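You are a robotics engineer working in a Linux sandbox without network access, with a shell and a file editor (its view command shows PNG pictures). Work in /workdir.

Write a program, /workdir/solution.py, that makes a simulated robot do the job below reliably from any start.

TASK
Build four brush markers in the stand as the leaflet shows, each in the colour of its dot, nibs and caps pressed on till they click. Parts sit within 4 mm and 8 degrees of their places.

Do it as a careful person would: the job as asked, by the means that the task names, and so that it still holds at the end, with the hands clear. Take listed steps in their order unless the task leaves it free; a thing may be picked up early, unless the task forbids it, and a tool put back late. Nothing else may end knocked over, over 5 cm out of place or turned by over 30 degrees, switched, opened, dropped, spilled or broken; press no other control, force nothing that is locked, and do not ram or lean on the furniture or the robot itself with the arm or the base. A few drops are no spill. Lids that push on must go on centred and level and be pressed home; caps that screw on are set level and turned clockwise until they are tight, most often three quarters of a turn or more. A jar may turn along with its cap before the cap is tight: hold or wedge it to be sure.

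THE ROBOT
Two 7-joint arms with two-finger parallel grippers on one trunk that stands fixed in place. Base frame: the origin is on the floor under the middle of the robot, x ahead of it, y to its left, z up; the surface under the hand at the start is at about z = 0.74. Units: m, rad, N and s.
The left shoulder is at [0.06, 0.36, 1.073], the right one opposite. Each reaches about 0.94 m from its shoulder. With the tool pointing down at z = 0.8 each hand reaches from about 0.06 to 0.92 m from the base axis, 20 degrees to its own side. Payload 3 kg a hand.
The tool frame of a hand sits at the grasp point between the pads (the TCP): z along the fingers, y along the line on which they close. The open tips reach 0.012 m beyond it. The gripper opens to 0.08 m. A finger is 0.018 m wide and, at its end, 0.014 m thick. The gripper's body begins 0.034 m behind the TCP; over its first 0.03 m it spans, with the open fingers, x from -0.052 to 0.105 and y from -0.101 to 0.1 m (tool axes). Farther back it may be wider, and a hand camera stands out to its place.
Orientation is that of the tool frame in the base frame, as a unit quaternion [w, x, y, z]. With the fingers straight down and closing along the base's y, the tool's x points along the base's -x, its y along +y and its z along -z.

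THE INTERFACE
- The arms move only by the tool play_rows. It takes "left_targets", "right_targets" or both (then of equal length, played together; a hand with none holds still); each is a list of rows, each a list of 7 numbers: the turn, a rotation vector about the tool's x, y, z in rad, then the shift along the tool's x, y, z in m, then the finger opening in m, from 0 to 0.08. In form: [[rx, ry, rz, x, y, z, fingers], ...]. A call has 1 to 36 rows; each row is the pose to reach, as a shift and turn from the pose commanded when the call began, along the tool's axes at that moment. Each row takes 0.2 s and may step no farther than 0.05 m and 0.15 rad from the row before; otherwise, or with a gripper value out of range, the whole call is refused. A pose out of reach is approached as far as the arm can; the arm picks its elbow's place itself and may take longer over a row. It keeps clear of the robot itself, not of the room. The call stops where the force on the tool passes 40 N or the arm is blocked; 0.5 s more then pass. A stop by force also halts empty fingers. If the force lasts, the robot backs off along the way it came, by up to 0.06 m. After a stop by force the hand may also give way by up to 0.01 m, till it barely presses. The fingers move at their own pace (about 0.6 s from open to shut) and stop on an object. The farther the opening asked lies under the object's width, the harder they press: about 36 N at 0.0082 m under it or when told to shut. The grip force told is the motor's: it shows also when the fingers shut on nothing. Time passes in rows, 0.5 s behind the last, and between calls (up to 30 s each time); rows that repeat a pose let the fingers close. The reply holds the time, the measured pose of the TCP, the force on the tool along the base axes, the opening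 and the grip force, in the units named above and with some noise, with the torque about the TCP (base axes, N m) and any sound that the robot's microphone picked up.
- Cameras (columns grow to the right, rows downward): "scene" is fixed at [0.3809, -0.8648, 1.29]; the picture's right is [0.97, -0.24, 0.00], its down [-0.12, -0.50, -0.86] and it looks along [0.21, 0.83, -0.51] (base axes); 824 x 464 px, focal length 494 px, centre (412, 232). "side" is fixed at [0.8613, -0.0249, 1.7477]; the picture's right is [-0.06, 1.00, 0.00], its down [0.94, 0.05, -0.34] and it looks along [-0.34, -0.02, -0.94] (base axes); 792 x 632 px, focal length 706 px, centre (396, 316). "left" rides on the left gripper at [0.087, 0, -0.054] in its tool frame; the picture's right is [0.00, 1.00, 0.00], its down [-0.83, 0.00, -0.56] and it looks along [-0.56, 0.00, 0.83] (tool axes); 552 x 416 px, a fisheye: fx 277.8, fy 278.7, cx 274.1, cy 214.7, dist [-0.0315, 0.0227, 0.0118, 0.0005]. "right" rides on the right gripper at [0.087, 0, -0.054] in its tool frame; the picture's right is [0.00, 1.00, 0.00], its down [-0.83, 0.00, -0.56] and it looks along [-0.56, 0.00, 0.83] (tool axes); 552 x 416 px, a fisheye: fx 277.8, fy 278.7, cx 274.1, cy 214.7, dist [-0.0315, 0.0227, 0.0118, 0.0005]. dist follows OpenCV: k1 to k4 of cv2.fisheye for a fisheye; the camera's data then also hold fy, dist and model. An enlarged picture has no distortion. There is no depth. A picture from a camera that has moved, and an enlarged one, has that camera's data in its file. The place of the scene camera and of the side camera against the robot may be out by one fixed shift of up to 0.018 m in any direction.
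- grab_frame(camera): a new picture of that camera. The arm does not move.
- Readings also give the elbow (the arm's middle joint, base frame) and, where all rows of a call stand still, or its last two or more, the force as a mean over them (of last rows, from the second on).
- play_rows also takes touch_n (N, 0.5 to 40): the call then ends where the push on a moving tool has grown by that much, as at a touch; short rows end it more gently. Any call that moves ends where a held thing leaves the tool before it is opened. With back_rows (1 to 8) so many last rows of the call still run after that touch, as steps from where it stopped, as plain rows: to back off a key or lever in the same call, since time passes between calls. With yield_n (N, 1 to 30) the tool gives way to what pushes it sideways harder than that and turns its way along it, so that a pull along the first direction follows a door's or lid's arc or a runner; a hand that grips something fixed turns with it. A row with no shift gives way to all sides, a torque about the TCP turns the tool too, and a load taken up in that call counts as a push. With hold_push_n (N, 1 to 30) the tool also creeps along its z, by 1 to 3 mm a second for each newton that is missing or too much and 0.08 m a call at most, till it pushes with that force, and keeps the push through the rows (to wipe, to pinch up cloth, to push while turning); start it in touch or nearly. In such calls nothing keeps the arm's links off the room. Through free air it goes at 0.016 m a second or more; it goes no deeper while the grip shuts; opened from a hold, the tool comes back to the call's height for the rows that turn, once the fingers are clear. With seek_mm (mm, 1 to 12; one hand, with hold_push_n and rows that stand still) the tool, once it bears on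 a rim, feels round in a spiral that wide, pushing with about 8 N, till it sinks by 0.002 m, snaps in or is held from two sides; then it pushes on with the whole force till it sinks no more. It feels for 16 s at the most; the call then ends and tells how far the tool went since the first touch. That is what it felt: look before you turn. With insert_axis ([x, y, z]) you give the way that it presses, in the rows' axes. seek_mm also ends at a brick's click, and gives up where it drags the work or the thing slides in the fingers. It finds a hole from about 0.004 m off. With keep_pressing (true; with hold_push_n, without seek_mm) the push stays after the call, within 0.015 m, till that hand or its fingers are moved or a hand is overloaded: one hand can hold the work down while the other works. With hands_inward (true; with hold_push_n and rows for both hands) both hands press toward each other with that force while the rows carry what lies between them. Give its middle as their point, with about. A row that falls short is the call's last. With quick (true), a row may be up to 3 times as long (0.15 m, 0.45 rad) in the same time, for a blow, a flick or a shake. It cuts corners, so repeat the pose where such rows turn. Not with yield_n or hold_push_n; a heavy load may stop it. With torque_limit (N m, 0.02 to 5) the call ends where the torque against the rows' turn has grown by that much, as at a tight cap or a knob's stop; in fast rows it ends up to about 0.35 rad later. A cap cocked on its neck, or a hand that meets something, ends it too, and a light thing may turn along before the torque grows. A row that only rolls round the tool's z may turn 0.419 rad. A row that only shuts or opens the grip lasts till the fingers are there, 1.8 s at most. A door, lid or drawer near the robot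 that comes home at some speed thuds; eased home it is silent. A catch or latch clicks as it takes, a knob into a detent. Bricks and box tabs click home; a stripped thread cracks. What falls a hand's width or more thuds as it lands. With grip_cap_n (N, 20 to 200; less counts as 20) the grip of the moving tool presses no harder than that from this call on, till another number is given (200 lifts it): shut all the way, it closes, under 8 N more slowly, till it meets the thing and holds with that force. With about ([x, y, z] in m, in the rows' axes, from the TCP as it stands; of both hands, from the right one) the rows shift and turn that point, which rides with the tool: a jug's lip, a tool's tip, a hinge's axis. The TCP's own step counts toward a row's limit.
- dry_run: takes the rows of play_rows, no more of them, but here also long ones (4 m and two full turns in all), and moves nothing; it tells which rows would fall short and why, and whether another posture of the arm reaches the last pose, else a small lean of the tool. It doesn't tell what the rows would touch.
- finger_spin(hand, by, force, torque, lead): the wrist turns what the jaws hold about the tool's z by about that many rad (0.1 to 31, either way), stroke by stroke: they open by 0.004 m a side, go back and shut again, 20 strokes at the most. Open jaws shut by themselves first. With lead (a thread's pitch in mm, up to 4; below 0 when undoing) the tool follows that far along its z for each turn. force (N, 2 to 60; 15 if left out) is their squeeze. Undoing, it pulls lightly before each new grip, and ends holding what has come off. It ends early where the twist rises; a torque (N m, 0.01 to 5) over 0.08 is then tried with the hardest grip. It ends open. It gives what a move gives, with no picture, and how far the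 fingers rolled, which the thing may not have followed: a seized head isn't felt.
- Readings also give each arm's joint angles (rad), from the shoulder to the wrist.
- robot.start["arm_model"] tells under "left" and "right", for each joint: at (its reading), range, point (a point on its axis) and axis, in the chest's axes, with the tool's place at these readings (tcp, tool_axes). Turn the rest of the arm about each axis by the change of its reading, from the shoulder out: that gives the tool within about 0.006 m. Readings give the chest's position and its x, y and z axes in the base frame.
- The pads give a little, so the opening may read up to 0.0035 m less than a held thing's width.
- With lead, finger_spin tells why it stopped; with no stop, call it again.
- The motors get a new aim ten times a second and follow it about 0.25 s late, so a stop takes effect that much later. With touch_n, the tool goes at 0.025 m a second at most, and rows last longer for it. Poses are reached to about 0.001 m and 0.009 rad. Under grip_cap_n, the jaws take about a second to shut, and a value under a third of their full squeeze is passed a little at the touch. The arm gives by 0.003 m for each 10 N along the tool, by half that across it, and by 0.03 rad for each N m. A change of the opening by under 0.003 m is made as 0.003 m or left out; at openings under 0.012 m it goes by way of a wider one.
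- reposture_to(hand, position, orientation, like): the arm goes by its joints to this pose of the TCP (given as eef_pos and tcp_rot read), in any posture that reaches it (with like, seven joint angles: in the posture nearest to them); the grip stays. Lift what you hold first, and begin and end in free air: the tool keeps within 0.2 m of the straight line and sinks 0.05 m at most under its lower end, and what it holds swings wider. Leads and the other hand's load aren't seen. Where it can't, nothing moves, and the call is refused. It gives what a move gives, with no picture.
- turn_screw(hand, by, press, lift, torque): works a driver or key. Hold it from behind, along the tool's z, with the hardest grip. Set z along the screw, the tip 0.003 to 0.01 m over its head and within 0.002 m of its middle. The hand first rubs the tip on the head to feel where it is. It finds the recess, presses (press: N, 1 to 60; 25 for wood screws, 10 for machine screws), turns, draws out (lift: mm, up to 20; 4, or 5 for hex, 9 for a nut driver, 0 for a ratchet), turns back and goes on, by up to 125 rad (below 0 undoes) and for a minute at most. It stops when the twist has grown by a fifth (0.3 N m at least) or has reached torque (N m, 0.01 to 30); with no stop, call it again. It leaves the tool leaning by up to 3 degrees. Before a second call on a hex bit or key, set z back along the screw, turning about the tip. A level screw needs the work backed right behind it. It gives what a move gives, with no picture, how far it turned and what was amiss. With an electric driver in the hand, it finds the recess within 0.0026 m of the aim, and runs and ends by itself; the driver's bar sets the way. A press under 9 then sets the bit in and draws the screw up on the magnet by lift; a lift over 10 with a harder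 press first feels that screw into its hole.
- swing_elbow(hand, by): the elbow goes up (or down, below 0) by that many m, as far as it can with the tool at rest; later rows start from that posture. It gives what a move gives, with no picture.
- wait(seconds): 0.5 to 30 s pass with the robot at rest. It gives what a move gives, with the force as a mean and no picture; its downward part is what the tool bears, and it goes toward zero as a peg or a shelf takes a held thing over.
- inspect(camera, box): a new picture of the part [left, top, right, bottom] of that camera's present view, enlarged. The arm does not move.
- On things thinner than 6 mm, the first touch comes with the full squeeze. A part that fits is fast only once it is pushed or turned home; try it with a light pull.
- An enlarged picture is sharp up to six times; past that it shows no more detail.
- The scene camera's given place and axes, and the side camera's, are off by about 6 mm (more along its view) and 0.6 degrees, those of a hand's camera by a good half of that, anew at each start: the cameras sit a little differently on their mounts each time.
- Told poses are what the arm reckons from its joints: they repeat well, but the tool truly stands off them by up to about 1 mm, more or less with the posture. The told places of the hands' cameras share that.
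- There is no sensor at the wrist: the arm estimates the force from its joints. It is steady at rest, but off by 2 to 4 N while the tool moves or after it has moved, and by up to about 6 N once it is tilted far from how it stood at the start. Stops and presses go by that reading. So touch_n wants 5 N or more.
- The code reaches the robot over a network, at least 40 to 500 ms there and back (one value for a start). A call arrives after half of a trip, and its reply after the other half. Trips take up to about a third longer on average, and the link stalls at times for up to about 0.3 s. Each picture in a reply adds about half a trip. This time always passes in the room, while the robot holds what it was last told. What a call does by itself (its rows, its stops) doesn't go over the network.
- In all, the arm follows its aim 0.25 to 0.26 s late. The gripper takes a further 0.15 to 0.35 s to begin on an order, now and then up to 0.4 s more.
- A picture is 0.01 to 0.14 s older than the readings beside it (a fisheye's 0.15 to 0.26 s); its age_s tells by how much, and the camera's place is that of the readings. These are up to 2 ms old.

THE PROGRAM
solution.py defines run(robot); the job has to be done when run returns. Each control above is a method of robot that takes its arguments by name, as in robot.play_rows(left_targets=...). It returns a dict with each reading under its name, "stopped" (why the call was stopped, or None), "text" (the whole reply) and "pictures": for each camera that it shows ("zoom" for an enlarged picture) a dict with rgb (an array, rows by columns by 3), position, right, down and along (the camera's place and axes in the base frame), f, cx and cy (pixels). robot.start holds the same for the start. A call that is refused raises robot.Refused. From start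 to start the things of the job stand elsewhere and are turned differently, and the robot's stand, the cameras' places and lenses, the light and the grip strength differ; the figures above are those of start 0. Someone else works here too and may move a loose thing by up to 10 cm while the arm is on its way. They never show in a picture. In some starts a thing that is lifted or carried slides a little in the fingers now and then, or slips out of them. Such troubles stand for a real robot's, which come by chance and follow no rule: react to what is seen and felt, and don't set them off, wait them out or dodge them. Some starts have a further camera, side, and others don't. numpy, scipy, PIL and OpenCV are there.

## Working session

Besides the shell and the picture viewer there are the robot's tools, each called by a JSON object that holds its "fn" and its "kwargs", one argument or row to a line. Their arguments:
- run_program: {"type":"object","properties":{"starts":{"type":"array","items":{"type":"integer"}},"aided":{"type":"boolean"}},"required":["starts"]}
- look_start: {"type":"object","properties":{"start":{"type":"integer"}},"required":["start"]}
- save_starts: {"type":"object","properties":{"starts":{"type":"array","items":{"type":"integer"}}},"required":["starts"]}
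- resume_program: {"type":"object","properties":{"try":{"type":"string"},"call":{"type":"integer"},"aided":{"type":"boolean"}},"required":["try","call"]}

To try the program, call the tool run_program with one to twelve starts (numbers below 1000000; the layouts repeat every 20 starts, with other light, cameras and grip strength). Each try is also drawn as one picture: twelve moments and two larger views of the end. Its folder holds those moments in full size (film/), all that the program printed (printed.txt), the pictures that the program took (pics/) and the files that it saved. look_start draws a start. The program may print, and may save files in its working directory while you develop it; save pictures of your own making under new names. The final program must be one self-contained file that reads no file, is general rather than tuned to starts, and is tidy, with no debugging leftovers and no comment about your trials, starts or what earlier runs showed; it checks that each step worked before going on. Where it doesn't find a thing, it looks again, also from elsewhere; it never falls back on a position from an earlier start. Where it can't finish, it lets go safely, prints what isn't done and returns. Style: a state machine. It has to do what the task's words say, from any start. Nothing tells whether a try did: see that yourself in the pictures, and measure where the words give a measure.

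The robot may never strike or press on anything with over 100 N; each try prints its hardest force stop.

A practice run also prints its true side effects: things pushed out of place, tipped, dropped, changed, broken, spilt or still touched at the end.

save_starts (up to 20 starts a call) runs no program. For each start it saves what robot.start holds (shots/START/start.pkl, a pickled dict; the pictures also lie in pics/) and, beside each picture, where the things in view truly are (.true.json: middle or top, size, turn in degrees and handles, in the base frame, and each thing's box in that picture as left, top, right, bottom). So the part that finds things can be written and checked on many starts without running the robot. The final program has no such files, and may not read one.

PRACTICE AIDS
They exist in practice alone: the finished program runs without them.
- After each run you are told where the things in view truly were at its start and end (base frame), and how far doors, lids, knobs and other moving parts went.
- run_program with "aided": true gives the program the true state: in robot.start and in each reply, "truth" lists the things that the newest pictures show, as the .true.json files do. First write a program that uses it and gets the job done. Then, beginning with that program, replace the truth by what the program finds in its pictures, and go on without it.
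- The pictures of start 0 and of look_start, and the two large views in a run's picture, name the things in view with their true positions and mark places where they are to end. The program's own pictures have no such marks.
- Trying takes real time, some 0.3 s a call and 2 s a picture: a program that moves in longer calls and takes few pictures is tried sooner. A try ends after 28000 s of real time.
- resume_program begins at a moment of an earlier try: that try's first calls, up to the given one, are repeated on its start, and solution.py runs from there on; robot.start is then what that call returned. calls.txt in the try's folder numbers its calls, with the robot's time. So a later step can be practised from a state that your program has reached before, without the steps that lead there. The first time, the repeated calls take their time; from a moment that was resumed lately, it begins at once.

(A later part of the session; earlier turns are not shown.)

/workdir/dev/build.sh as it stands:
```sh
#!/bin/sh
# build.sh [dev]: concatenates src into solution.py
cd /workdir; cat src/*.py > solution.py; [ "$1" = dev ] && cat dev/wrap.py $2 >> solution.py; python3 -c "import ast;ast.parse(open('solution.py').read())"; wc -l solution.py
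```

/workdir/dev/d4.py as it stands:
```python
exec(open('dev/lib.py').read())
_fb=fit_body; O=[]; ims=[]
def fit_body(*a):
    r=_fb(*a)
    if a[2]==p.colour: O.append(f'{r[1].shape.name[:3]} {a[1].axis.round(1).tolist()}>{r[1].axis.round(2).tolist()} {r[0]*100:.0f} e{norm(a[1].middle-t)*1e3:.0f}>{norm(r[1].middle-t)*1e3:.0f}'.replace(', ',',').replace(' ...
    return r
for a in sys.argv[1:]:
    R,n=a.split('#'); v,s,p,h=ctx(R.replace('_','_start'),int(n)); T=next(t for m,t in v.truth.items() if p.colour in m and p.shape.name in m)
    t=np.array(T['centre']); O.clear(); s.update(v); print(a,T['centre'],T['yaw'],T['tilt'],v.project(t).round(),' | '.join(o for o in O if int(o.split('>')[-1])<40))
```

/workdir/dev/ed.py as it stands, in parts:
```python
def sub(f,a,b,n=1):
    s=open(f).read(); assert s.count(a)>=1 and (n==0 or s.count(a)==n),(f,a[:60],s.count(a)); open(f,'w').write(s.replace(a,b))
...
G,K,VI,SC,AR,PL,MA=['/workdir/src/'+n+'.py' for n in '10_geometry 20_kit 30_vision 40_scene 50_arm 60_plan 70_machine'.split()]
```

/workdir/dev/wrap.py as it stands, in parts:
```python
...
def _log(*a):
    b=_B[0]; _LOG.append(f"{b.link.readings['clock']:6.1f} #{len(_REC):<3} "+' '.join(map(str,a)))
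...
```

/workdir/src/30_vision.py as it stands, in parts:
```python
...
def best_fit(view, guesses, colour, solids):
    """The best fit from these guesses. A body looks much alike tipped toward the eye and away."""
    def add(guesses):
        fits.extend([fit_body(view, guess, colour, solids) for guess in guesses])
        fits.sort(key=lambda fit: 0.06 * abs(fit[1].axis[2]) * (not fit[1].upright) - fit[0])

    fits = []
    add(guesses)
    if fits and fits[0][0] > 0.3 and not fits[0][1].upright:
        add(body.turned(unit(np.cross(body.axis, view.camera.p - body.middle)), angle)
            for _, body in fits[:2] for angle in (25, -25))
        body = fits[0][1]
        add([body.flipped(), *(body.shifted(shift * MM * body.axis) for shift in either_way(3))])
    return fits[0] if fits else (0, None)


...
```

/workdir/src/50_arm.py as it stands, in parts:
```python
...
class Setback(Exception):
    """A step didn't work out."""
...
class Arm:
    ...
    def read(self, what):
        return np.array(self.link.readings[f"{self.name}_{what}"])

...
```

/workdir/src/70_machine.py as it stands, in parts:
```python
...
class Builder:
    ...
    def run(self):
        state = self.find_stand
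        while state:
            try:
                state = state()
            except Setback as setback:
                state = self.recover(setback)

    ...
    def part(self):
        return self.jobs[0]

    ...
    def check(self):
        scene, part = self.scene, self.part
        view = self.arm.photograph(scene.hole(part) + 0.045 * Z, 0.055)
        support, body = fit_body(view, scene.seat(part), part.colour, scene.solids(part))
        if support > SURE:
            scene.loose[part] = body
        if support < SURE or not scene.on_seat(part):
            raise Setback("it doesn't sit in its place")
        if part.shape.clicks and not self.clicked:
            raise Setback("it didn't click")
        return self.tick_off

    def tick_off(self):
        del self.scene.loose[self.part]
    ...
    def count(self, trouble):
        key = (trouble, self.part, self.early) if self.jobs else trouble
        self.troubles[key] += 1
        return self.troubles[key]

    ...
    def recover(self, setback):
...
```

```bash
cd /workdir && cat src/50_arm.py; cat dev/wrap.py; cat dev/ed.py
```

```text
# ---------------------------------------------------------------- the robot

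WIDE_OPEN = 0.08
PAD = (9 * MM, 11.5 * MM)       # a pad's outer corner along the tool's x and z
TOUCH = 7                       # N
LINK_RADIUS = 0.06
LEAST_BEND = 0.6                # the elbow's angle a little short of full stretch
HAND_BLOCKS = [((-22, 22), (-104, 104), (-50, -34)), ((-28, 28), (-106, 106), (-112, -50)),
               ((-54, -28), (-17, 17), (-85, -48)), ((28, 88), (-8, 8), (-102, -72)),
               ((-45, 45), (-95, 60), (-190, -112))]
CAMERA_BLOCK = ((-14, 14), (-14, 14), (-31, -2))

Stop = namedtuple("Stop", "pose posture")


class Setback(Exception):
    """A step didn't work out."""


def finger_blocks(opening):
    gap = opening / 2 / MM
    return [((-half, half), (side * (gap + inner), side * (gap + outer)), zs)
            for half, inner, outer, zs in ((9, 0, 14.5, (-7, 12)), (10, 1, 21, (-16, -7)),
                                           (11, 1, 26, (-34, -16))) for side in (-1, 1)]


def hand_axes(yaw, lean):
    """Fingers down, then leaning away from the camera's side, then turned about the vertical."""
    return turn(Z, yaw) @ turn(Y, 180 - lean)


def rotations(axis, angles):
    return Rotation.from_rotvec(np.outer(angles, axis))


def angle_about(axis, u, v):
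    return np.arctan2(np.cross(u, v) @ axis, (u * v).sum(-1) - (u @ axis) * (v @ axis))


def two_turns(a, b, u, v, sign):
    """The angles about the square axes a and b that turn u into v, and whether there are any."""
    rest = (u * u).sum(-1) - (v @ a) ** 2 - (u @ b) ** 2
    between = (np.outer(v @ a, a) + np.outer(u @ b, b)
               + np.outer(sign * np.sqrt(np.maximum(rest, 0)), np.cross(a, b)))
    return angle_about(a, between, v), angle_about(b, u, between), rest >= 0


class Kinematics:
    """A seven-joint arm whose first three axes meet, as do its fifth and sixth."""

    def __init__(self, model, chest):
        self.at = np.array(model["at"])
        self.low, self.high = (np.array(model["range"]) + [0.07, -0.07]).T
        self.low[3] = LEAST_BEND
        self.points = chest([*model["point"], model["tcp"]])
        self.axes = unit(np.array(model["axis"]) @ chest.R.T)
        self.tool = Rotation.from_matrix(chest.R @ np.array(model["tool_axes"]).T)

    def forward(self, posture):
        """The tool's frame, a point on each joint's axis, and the axes."""
        turns = Rotation.from_rotvec(self.axes * (posture - self.at)[:, None]).as_matrix()
        links = np.array(list(accumulate(turns, np.matmul)))
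        offsets = np.einsum("nij,nj->ni", links, np.diff(self.points, axis=0))
        points = np.cumsum([self.points[0], *offsets], 0)
        return (Frame(points[7], links[6] @ self.tool.as_matrix()), points[:7],
                np.einsum("nij,nj->ni", links, self.axes))

    def slide(self, posture, pose):
        """The posture that this one slides into as the tool goes to a pose close by, or None."""
        for _ in range(20):
            tool, points, axes = self.forward(posture)
            miss = np.r_[pose.p - tool.p, Frame(R=pose.R @ tool.R.T).rotvec()]
            if norm(miss) < 0.1 * MM:
                return posture
            slopes = np.c_[np.cross(axes, tool.p - points), axes]
            step = slopes @ np.linalg.solve(slopes.T @ slopes + 1e-3 * np.eye(6), miss)
            posture = np.clip(posture + step, self.low, self.high)
        return None

    def lifted(self, posture, rise):
        """A posture near this one that has the tool higher up, however it is turned."""
        for _ in range(round(rise / 0.01)):
            tool, points, axes = self.forward(posture)
            upward = Z @ np.linalg.pinv(np.cross(axes, tool.p - points))
            posture = np.clip(posture + 0.01 * upward, self.low, self.high)
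        return posture

    def postures(self, pose):
        """The postures that reach a pose, over the range of the last joint."""
        axes = self.axes
        shoulder, _, _, elbow, wrist, _, flange, tcp = self.points
        roll, wrist_sign, shoulder_sign = grid(
            steps(self.low[6], self.high[6], 0.04) - self.at[6], (1, -1), (1, -1)).reshape(-1, 3).T
        whole = Rotation.from_matrix(pose.R) * self.tool.inv()
        reach = (rotations(axes[6], roll).apply(whole.inv().apply(shoulder - pose.p) + tcp - flange)
                 + flange - wrist)
        fore, upper = wrist - elbow, shoulder - elbow
        cosine = (fore @ fore + upper @ upper - norm(reach) ** 2) / (2 * norm(fore) * norm(upper))
        bent = angle_about(axes[3], fore, upper)
        bend = bent - np.sign(bent) * np.arccos(np.clip(cosine, -1, 1))
        twist, nod, possible = two_turns(axes[4], axes[5], reach,
                                         rotations(axes[3], -bend).apply(upper) - fore, wrist_sign)
        for axis, angles in zip(axes[:2:-1], (roll, nod, twist, bend)):
            whole = whole * rotations(axis, -angles)
        swing, lift, _ = two_turns(axes[0], axes[1], axes[2], whole.apply(axes[2]), shoulder_sign)
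        spin = (rotations(axes[1], -lift) * rotations(axes[0], -swing) * whole).as_rotvec() @ axes[2]
        angles = np.stack([swing, lift, spin, bend, twist, nod, roll], 1) + self.at
        angles = (angles - self.low) % (2 * np.pi) + self.low
        return angles[possible & (abs(cosine) < 1) & (angles < self.high).all(1)]

    def ranked(self, pose, like):
        """The postures for a pose, first those that are far from the limits and like another."""
        postures = self.postures(pose)
        room = np.minimum(postures - self.low, self.high - postures) / [1, 1, 1, 2, 1, 1.5, 1]
        cost = (40 * (np.maximum(0.25 - room, 0) ** 2).sum(1) + 0.3 * postures[:, 2] ** 2
                + 0.15 * abs(postures - like).sum(1))
        return postures[cost.argsort()]


class Link:
    """The robot, with its latest readings and a count of the clicks that it has heard."""

    def __init__(self, robot):
        self.robot = robot
        self.readings = robot.start
        self.clicks = 0

    def call(self, control, **arguments):
        try:
            reply = getattr(self.robot, control)(**arguments)
        except self.robot.Refused as refusal:
            raise Setback(f"{control} was refused ({refusal})") from refusal
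        if "left_eef_pos" in reply:
            self.readings = reply
        self.clicks += any(sound in str(reply.get("heard")) for sound in ("snap", "click"))
        return reply


class Arm:
    """One arm with its hand and camera. pose and opening are what it was last told."""

    def __init__(self, link, name):
        start = link.robot.start
        self.link, self.name = link, name
        self.kinematics = Kinematics(start["arm_model"][name],
                                     Frame(start["chest position"], np.array(start["chest axes"]).T))
        self.shoulder = self.kinematics.points[0]
        self.pose = self.measured_pose()
        self.opening = WIDE_OPEN
        self.lens = start["pictures"][name]
        self.mount = self.pose.inverse() * camera_frame(self.lens)
        self.correction = Frame()   # how the camera sits on its mount
        self.datum = np.zeros(3)    # where this arm found the stand: the arms reckon a little apart
        self.shell = lru_cache(self.shell)

    def read(self, what):
        return np.array(self.link.readings[f"{self.name}_{what}"])

    def measured_pose(self):
        return Frame(self.read("eef_pos"),
                     Rotation.from_quat(np.roll(self.read("tcp_rot"), -1)).as_matrix())

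    def bearing(self, point):
        x, y, _ = point - self.shoulder
        return np.degrees(np.arctan2(y, x))

    def reaches(self, pose):
        return len(self.kinematics.postures(pose)) > 0

    def posture(self, pose, solids, rise=0.0):
        """A posture for the pose raised by so much, from which the hand can sink to the pose."""
        kinematics = self.kinematics
        for midway in kinematics.ranked(pose.shifted(rise / 2 * Z), self.read("joint angles"))[:48:6]:
            low, high = (kinematics.slide(midway, pose.shifted(height * Z)) for height in (0, rise))
            if low is not None and high is not None and self.forearm_is_clear(low, solids, 0.012):
                return high
        return None

    def shell(self, opening):
        """The hand in pieces: points on each, the berth that it needs, its middle and radius."""
        pieces = [(Box(Frame(), *block), 3 * MM if i < 2 else 5 * MM, 0.8 * MM if i < 2 else 2 * MM)
                  for i, block in enumerate(finger_blocks(opening))]
        pieces += [(Box(self.mount, *CAMERA_BLOCK), 7 * MM, 8 * MM)]
        pieces += [(Box(Frame(), *block), 10 * MM, 5 * MM) for block in HAND_BLOCKS]
        return ([box.surface(pitch) for box, pitch, _ in pieces], [berth for _, _, berth in pieces],
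                np.array([box.frame.p for box, _, _ in pieces]),
                np.array([norm(box.half) + berth for box, _, berth in pieces]))

    def is_clear(self, pose, opening, solids, extra=0.0):
        """Whether the hand in that pose keeps its berth, and so much more, from the solids."""
        clouds, berths, middles, radii = self.shell(round(opening, 3))
        middles = pose(middles)
        return not any(solid.distance(pose(clouds[i])).min() < berths[i] + extra for solid in solids
                       for i in np.flatnonzero(solid.distance(middles) < radii + extra))

    def forearm_is_clear(self, posture, solids, margin):
        _, joints, axes = self.kinematics.forward(posture)
        line = np.linspace(joints[4], joints[3], 9)
        points = np.vstack([line, line[:4] + 0.07 * axes[5], np.linspace(joints[4], joints[6], 4)])
        return all(solid.distance(points).min() > LINK_RADIUS + margin for solid in solids)

    def glide(self, goal, pace=0.025, rest=0, **options):
        """Goes straight to the goal, slowing down toward it. Gives why it stopped short, or None."""
        step = self.pose.inverse() * goal
        count = int(np.clip(np.ceil(max(norm(step.p) / pace, norm(step.rotvec()) / 0.07)), 1, 30))
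        shares = 1 - np.r_[np.linspace(1, 0, count + 1)[1:], np.zeros(rest)] ** 1.8
        rows = [[*(share * step.rotvec()), *(share * step.p), self.opening] for share in shares]
        reply = self.link.call("play_rows", **{f"{self.name}_targets": np.array(rows).tolist()},
                               **options)
        self.pose = self.measured_pose() if reply["stopped"] else goal
        return reply["stopped"]

    def move(self, goal, **options):
        if stopped := self.glide(goal, **options):
            raise Setback(f"the {self.name} arm was stopped ({stopped})")

    def set_fingers(self, opening):
        if abs(opening - self.opening) > MM:
            self.opening = opening
            self.glide(self.pose, rest=3)

    def route(self, start, end, solids, held):
        """The lowest clear way between two stops: (rise, postures on the way, descent), or None."""
        def climbs(pose, posture):
            yield 0, posture
            for rise in np.arange(0.03, 0.28, 0.03):
                raised = pose.shifted(rise * Z)
                posture = self.kinematics.slide(posture, raised)
                if posture is None or not self.is_clear(raised, opening, solids, -2.5 * MM):
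                    return
                yield rise, posture

        def free(posture, margin):
            pose = self.kinematics.forward(posture)[0]
            return (self.is_clear(pose, opening, solids, margin)
                    and self.forearm_is_clear(posture, solids, margin)
                    and all(solid.distance(pose(load)).min() > 2 * margin for solid in solids if held))

        opening, load = float(self.read("opening")), held and held.surface()
        ways = sorted(product(climbs(*start), climbs(*end)), key=lambda way: way[0][0] + way[1][0])
        for widest, ((rise, first), (descent, last)) in product((18 * MM, 6 * MM), ways):
            path = np.linspace(first, last, 2 + int(norm(last - first) / 0.05))
            margins = np.minimum(0.03 * np.minimum(norm(path - first), norm(path - last)), widest)
            if all(map(free, path[1:-1], margins[1:-1])):
                return rise, path, descent
        return None

    def follow(self, path):
        """Goes by the joints along a path, in shorter legs where the robot won't take a long one."""
        goal = self.kinematics.forward(path[-1])[0]
        try:
            stopped = self.link.call(
                "reposture_to", hand=self.name, position=goal.p.tolist(), like=path[-1].tolist(),
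                orientation=np.roll(Rotation.from_matrix(goal.R).as_quat(), 1).tolist())["stopped"]
        except Setback:
            if len(path) < 6:
                self.move(goal)
            else:
                self.follow(path[:len(path) // 2 + 1])
                self.follow(path[len(path) // 2:])
            return
        self.pose = self.measured_pose() if stopped else goal
        if stopped:
            raise Setback(f"the {self.name} arm was stopped ({stopped})")

    def travel(self, goal, posture, solids, held=None):
        """Goes to a goal. Where the hand can't climb straight up, the whole arm is lifted."""
        first = self.read("joint angles")
        for lift in (0, 0.1, 0.2, 0.3):
            arch = [self.kinematics.lifted(q, lift) for q in np.linspace(first, posture, 3) if lift]
            stops = [Stop(self.pose, first), *(Stop(self.kinematics.forward(q)[0], q) for q in arch),
                     Stop(goal, posture)]
            routes = [self.route(*leg, solids, held) for leg in zip(stops, stops[1:])]
            if all(routes):
                break
        else:
            raise Setback(f"the {self.name} arm has no clear way")
        for (rise, path, descent), stop in zip(routes, stops[1:]):
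            if rise:
                self.move(self.pose.shifted(rise * Z))
            self.follow(path)
            if descent:
                self.move(stop.pose)

    def blinds(self, pose, opening):
        return [Box(pose, *block) for block in finger_blocks(opening) + HAND_BLOCKS[:2]]

    def photograph(self, point, radius):
        """An enlarged picture of what lies within the radius of a point."""
        lens = self.lens
        middle = (self.pose * self.mount).local(point)
        rim = middle + radius * np.array([-X, -Y, X, Y])
        angles = np.arctan2(norm(rim[:, :2]), rim[:, 2])
        spread = angles * np.polyval([*lens["dist"][::-1], 1], angles ** 2)
        pixels = [lens["cx"], lens["cy"]] + lens["f"] * spread[:, None] * unit(rim[:, :2])
        box = np.clip(pixels[range(4), (0, 1, 0, 1)], 0, lens["rgb"].shape[1::-1] * 2)
        reply = self.link.call("inspect", camera=self.name, box=box.astype(int).tolist())
        view = View(reply["pictures"]["zoom"], self.correction)
        view.tool = view.told * self.mount.inverse()
        view.blinds = self.blinds(view.tool, self.read("opening"))
        return view




# ---- dev wrapper
import pickle as _pk, time as _tm, traceback as _tb
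_LOG=[]; _REC=[]; _B=[None]; _ST=['']
def _log(*a):
    b=_B[0]; _LOG.append(f"{b.link.readings['clock']:6.1f} #{len(_REC):<3} "+' '.join(map(str,a)))
def _mm(v): return np.round(np.asarray(v)*1e3,1).tolist()
def _true(part):
    for c,a,r in _REC[::-1][:3]:
        for t in (r.get('truth') or []) if isinstance(r,dict) else []:
            if part.colour in t['name'] and part.shape.name in t['name']: return t
class _Rec:
    def __init__(s,robot): s.r=robot; s.start=robot.start; s.Refused=robot.Refused
    def __getattr__(s,n):
        def f(**k):
            try: r=getattr(s.r,n)(**k)
            except s.Refused as e: _REC.append((n,k,str(e))); _log('    refused',n); raise
            d={x:v for x,v in r.items() if x!='pictures'}
            if n=='inspect': d['pictures']={c:{**p,'rgb':cv2.imencode('.png',p['rgb'])[1]} for c,p in r['pictures'].items()}
            _REC.append((n,k,d))
            if r.get('stopped') or r.get('heard'):
                b=_B[0]; _log('   ',n,'stopped:',str(r.get('stopped'))[:90],'heard:',r.get('heard'),'F',r.get(b.arm.name+'_contact_force') if b.arm else '')
            return r
        return f
def _trace(cls,name,fmt):
    f=getattr(cls,name)
    def g(self,*a,**k):
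        r=f(self,*a,**k); _log('   ',fmt(self,a,r)); return r
    setattr(cls,name,g)
def _state(name):
    f=getattr(Builder,name)
    def g(self,*a):
        _log(name.upper(),(f'{self.part.colour} {self.part.shape.name}' if self.jobs and name in('next_part','recover') else ''),a[0] if name in('recover','give_up') else '')
        _ST[0]=name
        return f(self,*a)
    setattr(Builder,name,g)
for _n in 'find_stand calibrate survey next_part locate search choose approach reach_down square shove grasp lay_down carry align refind_stand insert press release check recover give_up set_down finish review'.split():
    if hasattr(Builder,_n): _state(_n)
_S=[0]; _fb=fit_body; _fs=fit_stand; _bf=best_fit; _BF=[]
def fit_body(*a,**k): r=_fb(*a,**k); _S[0]=round(float(r[0]),2); return r
def fit_stand(*a): r=_fs(*a); _S[0]=round(float(r[1]),2); return r
def best_fit(*a):
    r=_bf(*a)
    if r[1] is not None and r[0]>.4: _BF.append(f'{a[2][:2]}.{r[1].shape.name[:3]}{r[0]*100:.0f}')
    return r
def _vs(part,b):
    t=_true(part); return '' if not t or b is None else f"vs truth {_mm(b.middle-t['centre'])} {degrees_between(b.axis,Z)-t['tilt']:.0f}deg"
def _upd(s,a,r):
    b=_B[0]; o=' '.join(_BF); _BF.clear(); return f"{b.arm.name[0]} saw {o} "+(_vs(b.part,r.get(b.part)) if b.jobs else '')
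def _tilt(h): return f'tilt {np.degrees(np.arctan2(-h.axis[0],-h.axis[2])):.1f} st {-h.foot@h.axis*1e3:.1f} bite {bite_on(h)*1e3:.1f} y {h.middle[1]*1e3:.1f}'
_trace(Scene,'update',_upd)
_trace(Builder,'view_stand',lambda s,a,r:f"stand {_S[0]} {r and _mm(r[1].p)}")
_trace(Builder,'measure_held',lambda s,a,r:f"held {_S[0]} {_tilt(s.held)} {_vs(s.part,r)}")
_trace(Builder,'measure_seat',lambda s,a,r:f"seat {_S[0]} {r and _mm(r.foot-s.scene.seat(s.part).foot)} held-seat {r and _mm(a[1][0].foot-r.foot-s.part.shape.stroke*Z)}")
_trace(Builder,'grasp',lambda s,a,r:f"{s.arm.name} got {_tilt(s.held)} open {s.arm.read('opening')} q {s.arm.read('joint angles').round(1).tolist()}")
_trace(Builder,'sink',lambda s,a,r:f"sink short {r*1e3:.1f} F {s.arm.read('contact_force').tolist()}")
_trace(Scene,'on_seat',lambda s,a,r:f"on_seat {r} {_S[0]} {_mm(s.loose[a[0]].middle-s.seat(a[0]).middle)}")
_trace(Arm,'route',lambda s,a,r:f"route {s.name[0]} up {r[0]:.2f} down {r[2]:.2f} dq {abs(r[1][-1]-r[1][0]).max():.1f}" if r else 'NOROUTE')
_trace(Scene,'confirm',lambda s,a,r:f"confirm {r} {_BF and _BF.pop()} {_vs(a[1],s.loose[a[1]])}")
_hi=hindrance
def hindrance(*a): r=_hi(*a); r and _log('HINDRANCE',r.colour,r.shape.name); return r
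_ph=Arm.photograph
def _photo(self,*a):
    v=_ph(self,*a); b=_B[0]; s=b.scene; F=lambda f:f and (f.p,f.R); B=lambda x:x and (x.shape.name,x.foot,x.axis); P=lambda p:(p.shape.name,p.colour)
    _REC[-1][2]['ctx']=dict(arm=self.name,corr=F(self.correction),mount=F(self.mount),opening=float(self.read('opening')),stand=F(s.stand),leaflet=F(s.leaflet),dots=s.dots,
        loose={P(p):B(x) for p,x in s.loose.items()},mounted=[P(p) for p in s.mounted],spare=list(s.spare_slots),held=B(b.held),part=P(b.part) if b.jobs else None,state=_ST[0])
    return v
Arm.photograph=_photo
def run(robot):
    b=_B[0]=Builder(_Rec(robot)); t=_tm.time()
    try: b.run()
    except BaseException: _log(_tb.format_exc())
    _log(f'END real {_tm.time()-t:.0f} cpu {_tm.process_time():.0f}')
    open('log.txt','w').write('\n'.join(_LOG)+'\n'); _pk.dump((robot.start,_REC),open('rec.pkl','wb'))
def sub(f,a,b,n=1):
    s=open(f).read(); assert s.count(a)>=1 and (n==0 or s.count(a)==n),(f,a[:60],s.count(a)); open(f,'w').write(s.replace(a,b))
def span(f,a,b,new):
    s=open(f).read(); i=s.index(a); j=s.index(b,i+1) if b else len(s); open(f,'w').write(s[:i]+new+s[j:])
G,K,VI,SC,AR,PL,MA=['/workdir/src/'+n+'.py' for n in '10_geometry 20_kit 30_vision 40_scene 50_arm 60_plan 70_machine'.split()]
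```

```bash
cd /workdir && cat src/10_geometry.py | sed -n 1,50p && python3 - <<'E'
exec(open('dev/ed.py').read())
sub(VI,"for angle in (25, -25))","for angle in (30, -30))")
sub(MA,"            except Setback as setback:\n                state = self.recover(setback)","            except (Setback, ArithmeticError, ValueError, cv2.error) as setback:\n                state = self.recover(setback)")
sub(AR,"""        first = self.read("joint angles")
        for lift""","""        if posture is None:
            raise Setback(f"the {self.name} arm doesn't reach there")
        first = self.read("joint angles")
        for lift""")
sub(MA,"""        if part.shape.clicks and not self.clicked:
            raise Setback("it didn't click")
""","""        if part.shape.clicks and not self.clicked:
            if self.count("silence") < 3:
                raise Setback("it didn't click")
            self.complaints.append(f"the {part.colour} {part.shape.name}: no click was heard")
""")
E
sh dev/build.sh dev && python3 dev/d4.py 014_9#396 | tail -8
```

```text
"""Builds four brush markers in their stand: barrels, cartridges, nibs, caps.

The hand cameras are calibrated on the stand. Parts are found by colour and
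measured by their outlines. A lying part is taken with the hand leaning toward
its lower end, so that a quarter turn of the hand stands it upright and leaves
the camera looking at the joint from the side. A part that can't be taken that
way is first laid down on a free patch of the board.
"""
from collections import Counter, namedtuple
from contextlib import suppress
from functools import cached_property, lru_cache, partial
from itertools import accumulate, permutations, product

import cv2
import numpy as np
from scipy.spatial.transform import Rotation

# ---------------------------------------------------------------- geometry

X, Y, Z = np.eye(3)
MM = 0.001


def norm(v):
    return np.linalg.norm(v, axis=-1)


def unit(v):
    return v / np.maximum(norm(v), 1e-12)[..., None]


def ramp(value, zero, one):
    return np.clip((value - zero) / (one - zero), 0, 1)


def turn(axis, degrees):
    return Rotation.from_rotvec(axis * np.radians(degrees)).as_matrix()


def degrees_between(a, b):
    return np.degrees(np.arctan2(norm(np.cross(a, b)), a @ b))


def turn_onto(a, b):
    """The shortest turn that brings direction a onto direction b."""
    return turn(unit(np.cross(a, b)), degrees_between(a, b))


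def across(axis):
    """Two directions at right angles to the axis and to each other."""
1960 solution.py
014_9#396 [0.725, -0.324, 0.761] 26.0 118 [285. 293.] cap [.9,-.3,.0]>[.94,-.35,-.03] 22 e2>4 | cap [-.9,.3,.0]>[-.93,.37,.05] 37 e2>2 | cap [-.8,.3,.5]>[-.83,.24,.51] 50 e2>2 | cap [-.8,.4,-.5]>[-.8,.38,-.46] 22 e2>3 | cap [.8,-.4,.5]>[.77,-.41,.49] 45 e4>4 | cap [.8,-.2,-.5]>[.84,-.25,-.48] 94 e4>1 | cap [-.8,.2,.5]>[-.86,.26,.43] 49 e5>1 | cap [.8,-.2,-.5]>[.84,-.25,-.48] 94 e1>1 | cap [.8,-.2,-.5]>[.84,-.25,-.48] 94 e3>1 | cap [.8,-.2,-.5]>[.84,-.25,-.48] 94 e3>1
```

```bash
cd /workdir && python3 - <<'E'
exec(open('dev/ed.py').read())
sub('dev/wrap.py',"        _ST[0]=name\n","        _ST[0]=name\n        if name=='recover' and not isinstance(a[0],Setback): _log('Traceback '+''.join(_tb.format_tb(a[0].__traceback__)[-3:]))\n")
E
sh dev/build.sh dev
```

```text
1961 solution.py
```

{"fn": "run_program", "kwargs": {
  "starts": [23,25,28,32,54,44],
  "aided": true
}}

```text
start 23: the program ran to its end; ended at 930 s after 499 calls; force stops 0; side effects: none; picture: runs/016_start23/film.png
truly, at the start (base frame, m): pink marker barrel middle [0.506, 0.269, 0.77], turned 90.0 degrees; pink ink cartridge middle [0.65, 0.199, 0.8], turned 90.0 degrees; yellow marker barrel middle [0.506, 0.159, 0.77], turned 90.0 degrees; yellow ink cartridge middle [0.65, 0.331, 0.8], turned 90.0 degrees; teal marker barrel middle [0.506, 0.324, 0.77], turned 90.0 degrees; teal ink cartridge middle [0.65, 0.155, 0.8], turned 90.0 degrees; purple marker barrel middle [0.506, 0.214, 0.77], turned 90.0 degrees; purple ink cartridge middle [0.65, 0.287, 0.8], turned 90.0 degrees; pink brush nib middle [0.472, -0.336, 0.761], turned -114.0 degrees; pink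 marker cap middle [0.479, -0.274, 0.762], turned -63.0 degrees; yellow brush nib middle [0.471, -0.386, 0.761], turned -21.0 degrees; yellow marker cap middle [0.68, -0.114, 0.762], turned -5.0 degrees; teal brush nib middle [0.413, -0.166, 0.761], turned 85.0 degrees; teal marker cap middle [0.482, -0.069, 0.762], turned 20.0 degrees; purple brush nib middle [0.481, -0.112, 0.761], turned -67.0 degrees; purple marker cap middle [0.494, -0.024, 0.762], turned 33.0 degrees
truly, at the end (base frame, m): pink marker barrel middle [0.599, 0.058, 0.803], turned 105.0 degrees; pink ink cartridge middle [0.599, 0.058, 0.816], turned 90.0 degrees; yellow marker barrel middle [0.598, 0.0, 0.803], turned 96.0 degrees; yellow ink cartridge middle [0.598, 0.0, 0.816], turned 96.0 degrees; teal marker barrel middle [0.598, -0.059, 0.803], turned 105.0 degrees; teal ink cartridge middle [0.597, -0.059, 0.816], turned 105.0 degrees; purple marker barrel middle [0.598, -0.117, 0.803], turned 105.0 degrees; purple ink cartridge middle [0.599, -0.118, 0.816], turned 90.0 degrees; pink brush nib middle [0.599, 0.058, 0.862], turned -165.0 degrees; pink marker cap middle [0.599, 0.058, 0.864], turned 163.0 degrees; yellow brush nib middle [0.598, 0.0, 0.862], turned -165.0 degrees; yellow marker cap middle [0.598, 0.0, 0.864], turned 168.0 degrees; teal brush nib middle [0.598, -0.059, 0.862], turned -162.0 degrees; teal marker cap middle [0.598, -0.059, 0.864], turned 162.0 degrees; purple brush nib middle [0.598, -0.117, 0.862], turned 49.0 degrees; purple marker cap middle [0.598, -0.117, 0.864], turned -164.0 degrees
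The pink marker is built.
The yellow marker is built.
The teal marker is built.
The purple marker is built.

start 25: the program ran to its end; ended at 975 s after 531 calls; force stops 0; side effects: none; picture: runs/016_start25/film.png
truly, at the start (base frame, m): pink marker barrel middle [0.556, 0.419, 0.77], turned 90.0 degrees; pink ink cartridge middle [0.7, 0.349, 0.8], turned 90.0 degrees; yellow marker barrel middle [0.556, 0.309, 0.77], turned 90.0 degrees; yellow ink cartridge middle [0.7, 0.481, 0.8], turned 90.0 degrees; teal marker barrel middle [0.556, 0.474, 0.77], turned 90.0 degrees; teal ink cartridge middle [0.7, 0.305, 0.8], turned 90.0 degrees; purple marker barrel middle [0.556, 0.364, 0.77], turned 90.0 degrees; purple ink cartridge middle [0.7, 0.437, 0.8], turned 90.0 degrees; pink brush nib middle [0.725, -0.049, 0.76], turned -68.0 degrees; pink marker cap middle [0.704, 0.022, 0.763], turned -70.0 degrees; yellow brush nib middle [0.72, -0.174, 0.76], turned -52.0 degrees; yellow marker cap middle [0.57, 0.043, 0.763], turned 41.0 degrees; teal brush nib middle [0.512, -0.224, 0.761], turned 54.0 degrees; teal marker cap middle [0.565, 0.15, 0.763], turned -77.0 degrees; purple brush nib middle [0.619, -0.119, 0.761], turned 56.0 degrees; purple marker cap middle [0.455, -0.074, 0.763], turned 140.0 degrees
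truly, at the end (base frame, m): pink marker barrel middle [0.648, 0.207, 0.803], turned 108.0 degrees; pink ink cartridge middle [0.648, 0.207, 0.816], turned 90.0 degrees; yellow marker barrel middle [0.648, 0.15, 0.803], turned 89.0 degrees; yellow ink cartridge middle [0.648, 0.149, 0.816], turned 91.0 degrees; teal marker barrel middle [0.648, 0.091, 0.803], turned 111.0 degrees; teal ink cartridge middle [0.649, 0.091, 0.816], turned 107.0 degrees; purple marker barrel middle [0.648, 0.033, 0.803], turned 104.0 degrees; purple ink cartridge middle [0.648, 0.033, 0.816], turned 90.0 degrees; pink brush nib middle [0.648, 0.207, 0.862], turned 15.0 degrees; pink marker cap middle [0.648, 0.207, 0.864], turned -172.0 degrees; yellow brush nib middle [0.648, 0.15, 0.862], turned -135.0 degrees; yellow marker cap middle [0.648, 0.15, 0.864], turned -132.0 degrees; teal brush nib middle [0.648, 0.091, 0.862], turned 156.0 degrees; teal marker cap middle [0.648, 0.091, 0.864], turned -164.0 degrees; purple brush nib middle [0.648, 0.033, 0.862], turned 165.0 degrees; purple marker cap middle [0.648, 0.033, 0.864], turned 157.0 degrees
The pink marker is built.
The yellow marker is built.
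The teal marker is built.
The purple marker is built.

start 28: the program ran to its end; ended at 992 s after 514 calls; force stops 0; side effects: none; picture: runs/016_start28/film.png
truly, at the start (base frame, m): pink marker barrel middle [0.556, 0.319, 0.77], turned 90.0 degrees; pink ink cartridge middle [0.7, 0.249, 0.8], turned 90.0 degrees; yellow marker barrel middle [0.556, 0.209, 0.77], turned 90.0 degrees; yellow ink cartridge middle [0.7, 0.381, 0.8], turned 90.0 degrees; teal marker barrel middle [0.556, 0.374, 0.77], turned 90.0 degrees; teal ink cartridge middle [0.7, 0.205, 0.8], turned 90.0 degrees; purple marker barrel middle [0.556, 0.264, 0.77], turned 90.0 degrees; purple ink cartridge middle [0.7, 0.337, 0.8], turned 90.0 degrees; pink brush nib middle [0.572, 0.086, 0.761], turned -45.0 degrees; pink marker cap middle [0.486, -0.226, 0.762], turned 34.0 degrees; yellow brush nib middle [0.744, -0.148, 0.761], turned 25.0 degrees; yellow marker cap middle [0.508, -0.118, 0.762], turned 35.0 degrees; teal brush nib middle [0.736, -0.191, 0.761], turned -61.0 degrees; teal marker cap middle [0.631, -0.135, 0.762], turned 36.0 degrees; purple brush nib middle [0.579, -0.125, 0.761], turned -65.0 degrees; purple marker cap middle [0.481, -0.338, 0.762], turned 22.0 degrees
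truly, at the end (base frame, m): pink marker barrel middle [0.648, 0.108, 0.803], turned 103.0 degrees; pink ink cartridge middle [0.648, 0.107, 0.816], turned 91.0 degrees; yellow marker barrel middle [0.647, 0.049, 0.803], turned 102.0 degrees; yellow ink cartridge middle [0.647, 0.05, 0.816], turned 101.0 degrees; teal marker barrel middle [0.648, -0.008, 0.803], turned 102.0 degrees; teal ink cartridge middle [0.649, -0.008, 0.816], turned 104.0 degrees; purple marker barrel middle [0.648, -0.066, 0.803], turned 103.0 degrees; purple ink cartridge middle [0.648, -0.067, 0.816], turned 96.0 degrees; pink brush nib middle [0.648, 0.108, 0.862], turned 178.0 degrees; pink marker cap middle [0.648, 0.108, 0.864], turned 168.0 degrees; yellow brush nib middle [0.647, 0.049, 0.862], turned 164.0 degrees; yellow marker cap middle [0.647, 0.049, 0.864], turned 165.0 degrees; teal brush nib middle [0.648, -0.008, 0.862], turned 165.0 degrees; teal marker cap middle [0.648, -0.008, 0.864], turned 106.0 degrees; purple brush nib middle [0.648, -0.066, 0.862], turned -133.0 degrees; purple marker cap middle [0.648, -0.066, 0.864], turned 168.0 degrees
The pink marker is built.
The yellow marker is built.
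The teal marker is built.
The purple marker is built.

start 32: the program ran to its end; ended at 909 s after 479 calls; force stops 0; side effects: none; picture: runs/016_start32/film.png
truly, at the start (base frame, m): pink marker barrel middle [0.506, 0.369, 0.77], turned 90.0 degrees; pink ink cartridge middle [0.65, 0.299, 0.8], turned 90.0 degrees; yellow marker barrel middle [0.506, 0.259, 0.77], turned 90.0 degrees; yellow ink cartridge middle [0.65, 0.431, 0.8], turned 90.0 degrees; teal marker barrel middle [0.506, 0.424, 0.77], turned 90.0 degrees; teal ink cartridge middle [0.65, 0.255, 0.8], turned 90.0 degrees; purple marker barrel middle [0.506, 0.314, 0.77], turned 90.0 degrees; purple ink cartridge middle [0.65, 0.387, 0.8], turned 90.0 degrees; pink brush nib middle [0.666, -0.067, 0.76], turned 4.0 degrees; pink marker cap middle [0.719, -0.071, 0.762], turned 87.0 degrees; yellow brush nib middle [0.561, -0.236, 0.76], turned -119.0 degrees; yellow marker cap middle [0.709, -0.28, 0.762], turned 71.0 degrees; teal brush nib middle [0.498, -0.406, 0.749], turned -114.0 degrees; teal marker cap middle [0.684, -0.223, 0.763], turned -168.0 degrees; purple brush nib middle [0.525, -0.066, 0.761], turned 95.0 degrees; purple marker cap middle [0.712, -0.031, 0.762], turned -144.0 degrees
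truly, at the end (base frame, m): pink marker barrel middle [0.598, 0.158, 0.803], turned 102.0 degrees; pink ink cartridge middle [0.598, 0.158, 0.816], turned 103.0 degrees; yellow marker barrel middle [0.598, 0.1, 0.803], turned 106.0 degrees; yellow ink cartridge middle [0.598, 0.1, 0.816], turned 75.0 degrees; teal marker barrel middle [0.598, 0.041, 0.803], turned 102.0 degrees; teal ink cartridge middle [0.599, 0.041, 0.816], turned 105.0 degrees; purple marker barrel middle [0.598, -0.017, 0.803], turned 102.0 degrees; purple ink cartridge middle [0.598, -0.016, 0.816], turned 96.0 degrees; pink brush nib middle [0.598, 0.158, 0.862], turned 159.0 degrees; pink marker cap middle [0.598, 0.158, 0.864], turned -166.0 degrees; yellow brush nib middle [0.598, 0.1, 0.862], turned 165.0 degrees; yellow marker cap middle [0.598, 0.1, 0.864], turned -165.0 degrees; teal brush nib middle [0.598, 0.041, 0.862], turned -13.0 degrees; teal marker cap middle [0.598, 0.041, 0.864], turned 157.0 degrees; purple brush nib middle [0.598, -0.017, 0.862], turned 165.0 degrees; purple marker cap middle [0.598, -0.017, 0.864], turned 164.0 degrees
The pink marker is built.
The yellow marker is built.
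The teal marker is built.
The purple marker is built.

start 54: the program ran to its end; ended at 893 s after 501 calls; force stops 0; side effects: none; picture: runs/016_start54/film.png
truly, at the start (base frame, m): pink marker barrel middle [0.606, 0.369, 0.77], turned 90.0 degrees; pink ink cartridge middle [0.75, 0.299, 0.8], turned 90.0 degrees; yellow marker barrel middle [0.606, 0.259, 0.77], turned 90.0 degrees; yellow ink cartridge middle [0.75, 0.431, 0.8], turned 90.0 degrees; teal marker barrel middle [0.606, 0.424, 0.77], turned 90.0 degrees; teal ink cartridge middle [0.75, 0.255, 0.8], turned 90.0 degrees; purple marker barrel middle [0.606, 0.314, 0.77], turned 90.0 degrees; purple ink cartridge middle [0.75, 0.387, 0.8], turned 90.0 degrees; pink brush nib middle [0.523, -0.063, 0.761], turned 176.0 degrees; pink marker cap middle [0.909, -0.127, 0.751], turned 142.0 degrees; yellow brush nib middle [0.675, -0.17, 0.76], turned -149.0 degrees; yellow marker cap middle [0.845, 0.025, 0.751], turned 6.0 degrees; teal brush nib middle [0.786, -0.222, 0.761], turned 89.0 degrees; teal marker cap middle [0.525, 0.024, 0.763], turned -79.0 degrees; purple brush nib middle [0.584, -0.287, 0.761], turned -15.0 degrees; purple marker cap middle [0.784, -0.291, 0.763], turned -40.0 degrees
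truly, at the end (base frame, m): pink marker barrel middle [0.698, 0.157, 0.803], turned 105.0 degrees; pink ink cartridge middle [0.698, 0.157, 0.816], turned 90.0 degrees; yellow marker barrel middle [0.697, 0.099, 0.803], turned 107.0 degrees; yellow ink cartridge middle [0.698, 0.099, 0.816], turned 89.0 degrees; teal marker barrel middle [0.698, 0.041, 0.803], turned 103.0 degrees; teal ink cartridge middle [0.698, 0.041, 0.816], turned 102.0 degrees; purple marker barrel middle [0.698, -0.017, 0.803], turned 103.0 degrees; purple ink cartridge middle [0.698, -0.017, 0.816], turned 103.0 degrees; pink brush nib middle [0.698, 0.157, 0.862], turned -148.0 degrees; pink marker cap middle [0.698, 0.157, 0.864], turned 15.0 degrees; yellow brush nib middle [0.697, 0.099, 0.862], turned 165.0 degrees; yellow marker cap middle [0.697, 0.099, 0.864], turned 56.0 degrees; teal brush nib middle [0.698, 0.041, 0.862], turned 167.0 degrees; teal marker cap middle [0.698, 0.041, 0.864], turned 104.0 degrees; purple brush nib middle [0.698, -0.017, 0.862], turned 0.0 degrees; purple marker cap middle [0.698, -0.017, 0.864], turned 59.0 degrees
The pink marker is built.
The yellow marker is built.
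The teal marker is built.
The purple marker is built.

start 44: the program ran to its end; ended at 1075 s after 559 calls; force stops 1, the hardest at 52 N; side effects: none; picture: runs/016_start44/film.png
truly, at the start (base frame, m): pink marker barrel middle [0.406, 0.219, 0.77], turned 90.0 degrees; pink ink cartridge middle [0.55, 0.149, 0.8], turned 90.0 degrees; yellow marker barrel middle [0.406, 0.109, 0.77], turned 90.0 degrees; yellow ink cartridge middle [0.55, 0.281, 0.8], turned 90.0 degrees; teal marker barrel middle [0.406, 0.274, 0.77], turned 90.0 degrees; teal ink cartridge middle [0.55, 0.105, 0.8], turned 90.0 degrees; purple marker barrel middle [0.406, 0.164, 0.77], turned 90.0 degrees; purple ink cartridge middle [0.55, 0.237, 0.8], turned 90.0 degrees; pink brush nib middle [0.369, -0.007, 0.76], turned 164.0 degrees; pink marker cap middle [0.475, -0.581, 0.751], turned 91.0 degrees; yellow brush nib middle [0.617, -0.424, 0.761], turned -70.0 degrees; yellow marker cap middle [0.333, -0.286, 0.763], turned -8.0 degrees; teal brush nib middle [0.475, -0.248, 0.761], turned 59.0 degrees; teal marker cap middle [0.596, -0.242, 0.763], turned -159.0 degrees; purple brush nib middle [0.391, -0.366, 0.761], turned 65.0 degrees; purple marker cap middle [0.575, -0.397, 0.763], turned 125.0 degrees
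truly, at the end (base frame, m): pink marker barrel middle [0.498, 0.007, 0.803], turned 103.0 degrees; pink ink cartridge middle [0.499, 0.007, 0.816], turned 88.0 degrees; yellow marker barrel middle [0.499, -0.05, 0.803], turned 102.0 degrees; yellow ink cartridge middle [0.498, -0.05, 0.816], turned 105.0 degrees; teal marker barrel middle [0.498, -0.109, 0.803], turned 101.0 degrees; teal ink cartridge middle [0.498, -0.109, 0.816], turned 103.0 degrees; purple marker barrel middle [0.498, -0.167, 0.803], turned 101.0 degrees; purple ink cartridge middle [0.498, -0.167, 0.816], turned 92.0 degrees; pink brush nib middle [0.498, 0.007, 0.862], turned -128.0 degrees; pink marker cap middle [0.498, 0.007, 0.864], turned -49.0 degrees; yellow brush nib middle [0.499, -0.05, 0.862], turned 165.0 degrees; yellow marker cap middle [0.499, -0.05, 0.864], turned -164.0 degrees; teal brush nib middle [0.498, -0.109, 0.862], turned -179.0 degrees; teal marker cap middle [0.498, -0.109, 0.864], turned -107.0 degrees; purple brush nib middle [0.498, -0.167, 0.862], turned 112.0 degrees; purple marker cap middle [0.498, -0.167, 0.864], turned -165.0 degrees
The pink marker is built.
The yellow marker is built.
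The teal marker is built.
The purple marker is built.
```

```bash
cd /workdir; python3 dev/s.py 016 | cut -c1-230
```

```text
== 016_start23 929.5 #499 END real 1318 cpu 129 snaps 8 13-19N ref 12 
   #43 pu.nib SHOVE; #57 pu.nib LAY_DOWN; #72 pu.bar stop ; #72 pu.bar REC:the left arm was stopped (stopped in row 5 (l; #72 pu.bar SEARCH; #366 pu.cap LAY_DOWN; #409 te.cap LAY_DOWN
== 016_start25 974.9 #531 END real 1293 cpu 89 snaps 8 10-22N ref 11 
   #48 ye.cap SQUARE; #65 ye.cap LAY_DOWN; #91 pu.bar stop ; #138 ye.bar stop ; #344 pi.nib LAY_DOWN; #355 pi.nib REC:it was gone when the hand got there; #355 pi.nib SEARCH; #419 te.cap LAY_DOWN; #494 pi.cap LAY_DOWN
== 016_start28 991.7 #514 END real 1328 cpu 118 snaps 8 12-19N ref 8 #475seat0.59
   #211 pu.nib SHOVE; #221 pu.nib SHOVE; #225 pu.nib stop ; #229 pu.nib SHOVE; #270 te.nib HINDRANCE; #280 ye.nib LAY_DOWN; #353 pi.nib LAY_DOWN; #422 te.cap LAY_DOWN; #433 te.cap REC:it was gone when the hand got there; #433 te.c
== 016_start32 909.1 #479 END real 1277 cpu 89 snaps 8 13-21N ref 8 
   #223 pu.nib LAY_DOWN; #315 pi.nib LAY_DOWN; #359 pu.cap LAY_DOWN; #411 te.cap stop 
== 016_start44 1074.7 #559 END real 1465 cpu 172 snaps 8 13-23N ref 17 
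   #48 pi.nib SQUARE; #65 pi.nib LAY_DOWN; #199 ye.car NOROUTE; #287 te.nib LAY_DOWN; #344 ye.nib stop ; #347 ye.nib stop ; #424 te.cap LAY_DOWN; #424 te.cap NOROUTE; #438 te.cap NOROUTE; #450 te.cap NOROUTE; #453 te.cap stop ; #4
== 016_start54 892.9 #501 END real 1203 cpu 87 snaps 8 13-19N ref 8 
   #51 ye.cap LAY_DOWN; #65 pi.cap SQUARE; #83 pi.cap LAY_DOWN; #293 te.nib LAY_DOWN
```

```bash
cd /workdir; python3 dev/s.py 016 | grep -A1 -E "start(44|28)"; cat dev/l.sh; sh dev/l.sh 016_start23 66 80 | cut -c1-220; echo; sh dev/l.sh 016_start44 420 470 | cut -c1-220
```

```text
== 016_start28 991.7 #514 END real 1328 cpu 118 snaps 8 12-19N ref 8 #475seat0.59
   #211 pu.nib SHOVE; #221 pu.nib SHOVE; #225 pu.nib stop ; #229 pu.nib SHOVE; #270 te.nib HINDRANCE; #280 ye.nib LAY_DOWN; #353 pi.nib LAY_DOWN; #422 te.cap LAY_DOWN; #433 te.cap REC:it was gone when the hand got there; #433 te.cap SEARCH
--
== 016_start44 1074.7 #559 END real 1465 cpu 172 snaps 8 13-23N ref 17 
   #48 pi.nib SQUARE; #65 pi.nib LAY_DOWN; #199 ye.car NOROUTE; #287 te.nib LAY_DOWN; #344 ye.nib stop ; #347 ye.nib stop ; #424 te.cap LAY_DOWN; #424 te.cap NOROUTE; #438 te.cap NOROUTE; #450 te.cap NOROUTE; #453 te.cap stop ; #453 te.cap REC:the right arm was stopped (stopped in row 2 (; #471 ye.cap NOROUTE; #471 ye.cap NOROUTE; #471 ye.cap NOROUTE; #471 ye.cap NOROUTE; #471 ye.cap NOROUTE; #471 ye.cap NOROUTE; #471 ye.cap REC:the right arm has no clear way; #473 ye.cap NOROUTE; #473 ye.cap NOROUTE; #473 ye.cap NOROUTE; #473 ye.cap NOROUTE; #482 ye.cap NOROUTE; #482 ye.cap NOROUTE; #482 ye.cap NOROUTE; #482 ye.cap NOROUTE; #494 ye.cap stop ; #515 pi.cap LAY_DOWN; #536 pi.cap NOROUTE
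#!/bin/sh
# l.sh run from to
awk -v a=$2 -v b=$3 '{n=substr($2,2)+0; if(n>=a&&n<=b){$1="";print}}' /workdir/runs/$1/log.txt | grep -v "on_seat False" | sed 's/the force on the tool changed by as much as was asked//; s/play_rows stopped: stopped in//' | cut -c1-150 | tr '\n' '|'; echo
 #66 route l up 0.00 down 0.00 dq 0.5| #69 confirm True pu.bar98 vs truth [0.9, -0.1, 1.3] 0deg| #69 REACH_DOWN| #70 sink short 0.0 F [0.0, -1.4, 1.9]| #70 GRASP| #72  row 5 (left hand): the held thing left the tool; the

 #421 confirm True te.cap93 vs truth [0.4, 0.5, -0.5] 0deg| #421 REACH_DOWN| #422 sink short 0.0 F [0.9, -0.7, 1.4]| #422 GRASP| #424 right got tilt 90.0 st 25.0 bite 9.0 y 0.0 open 0.0197 q [0.5, 0.5, -0.3, 2.2, 0.3, 0.
```

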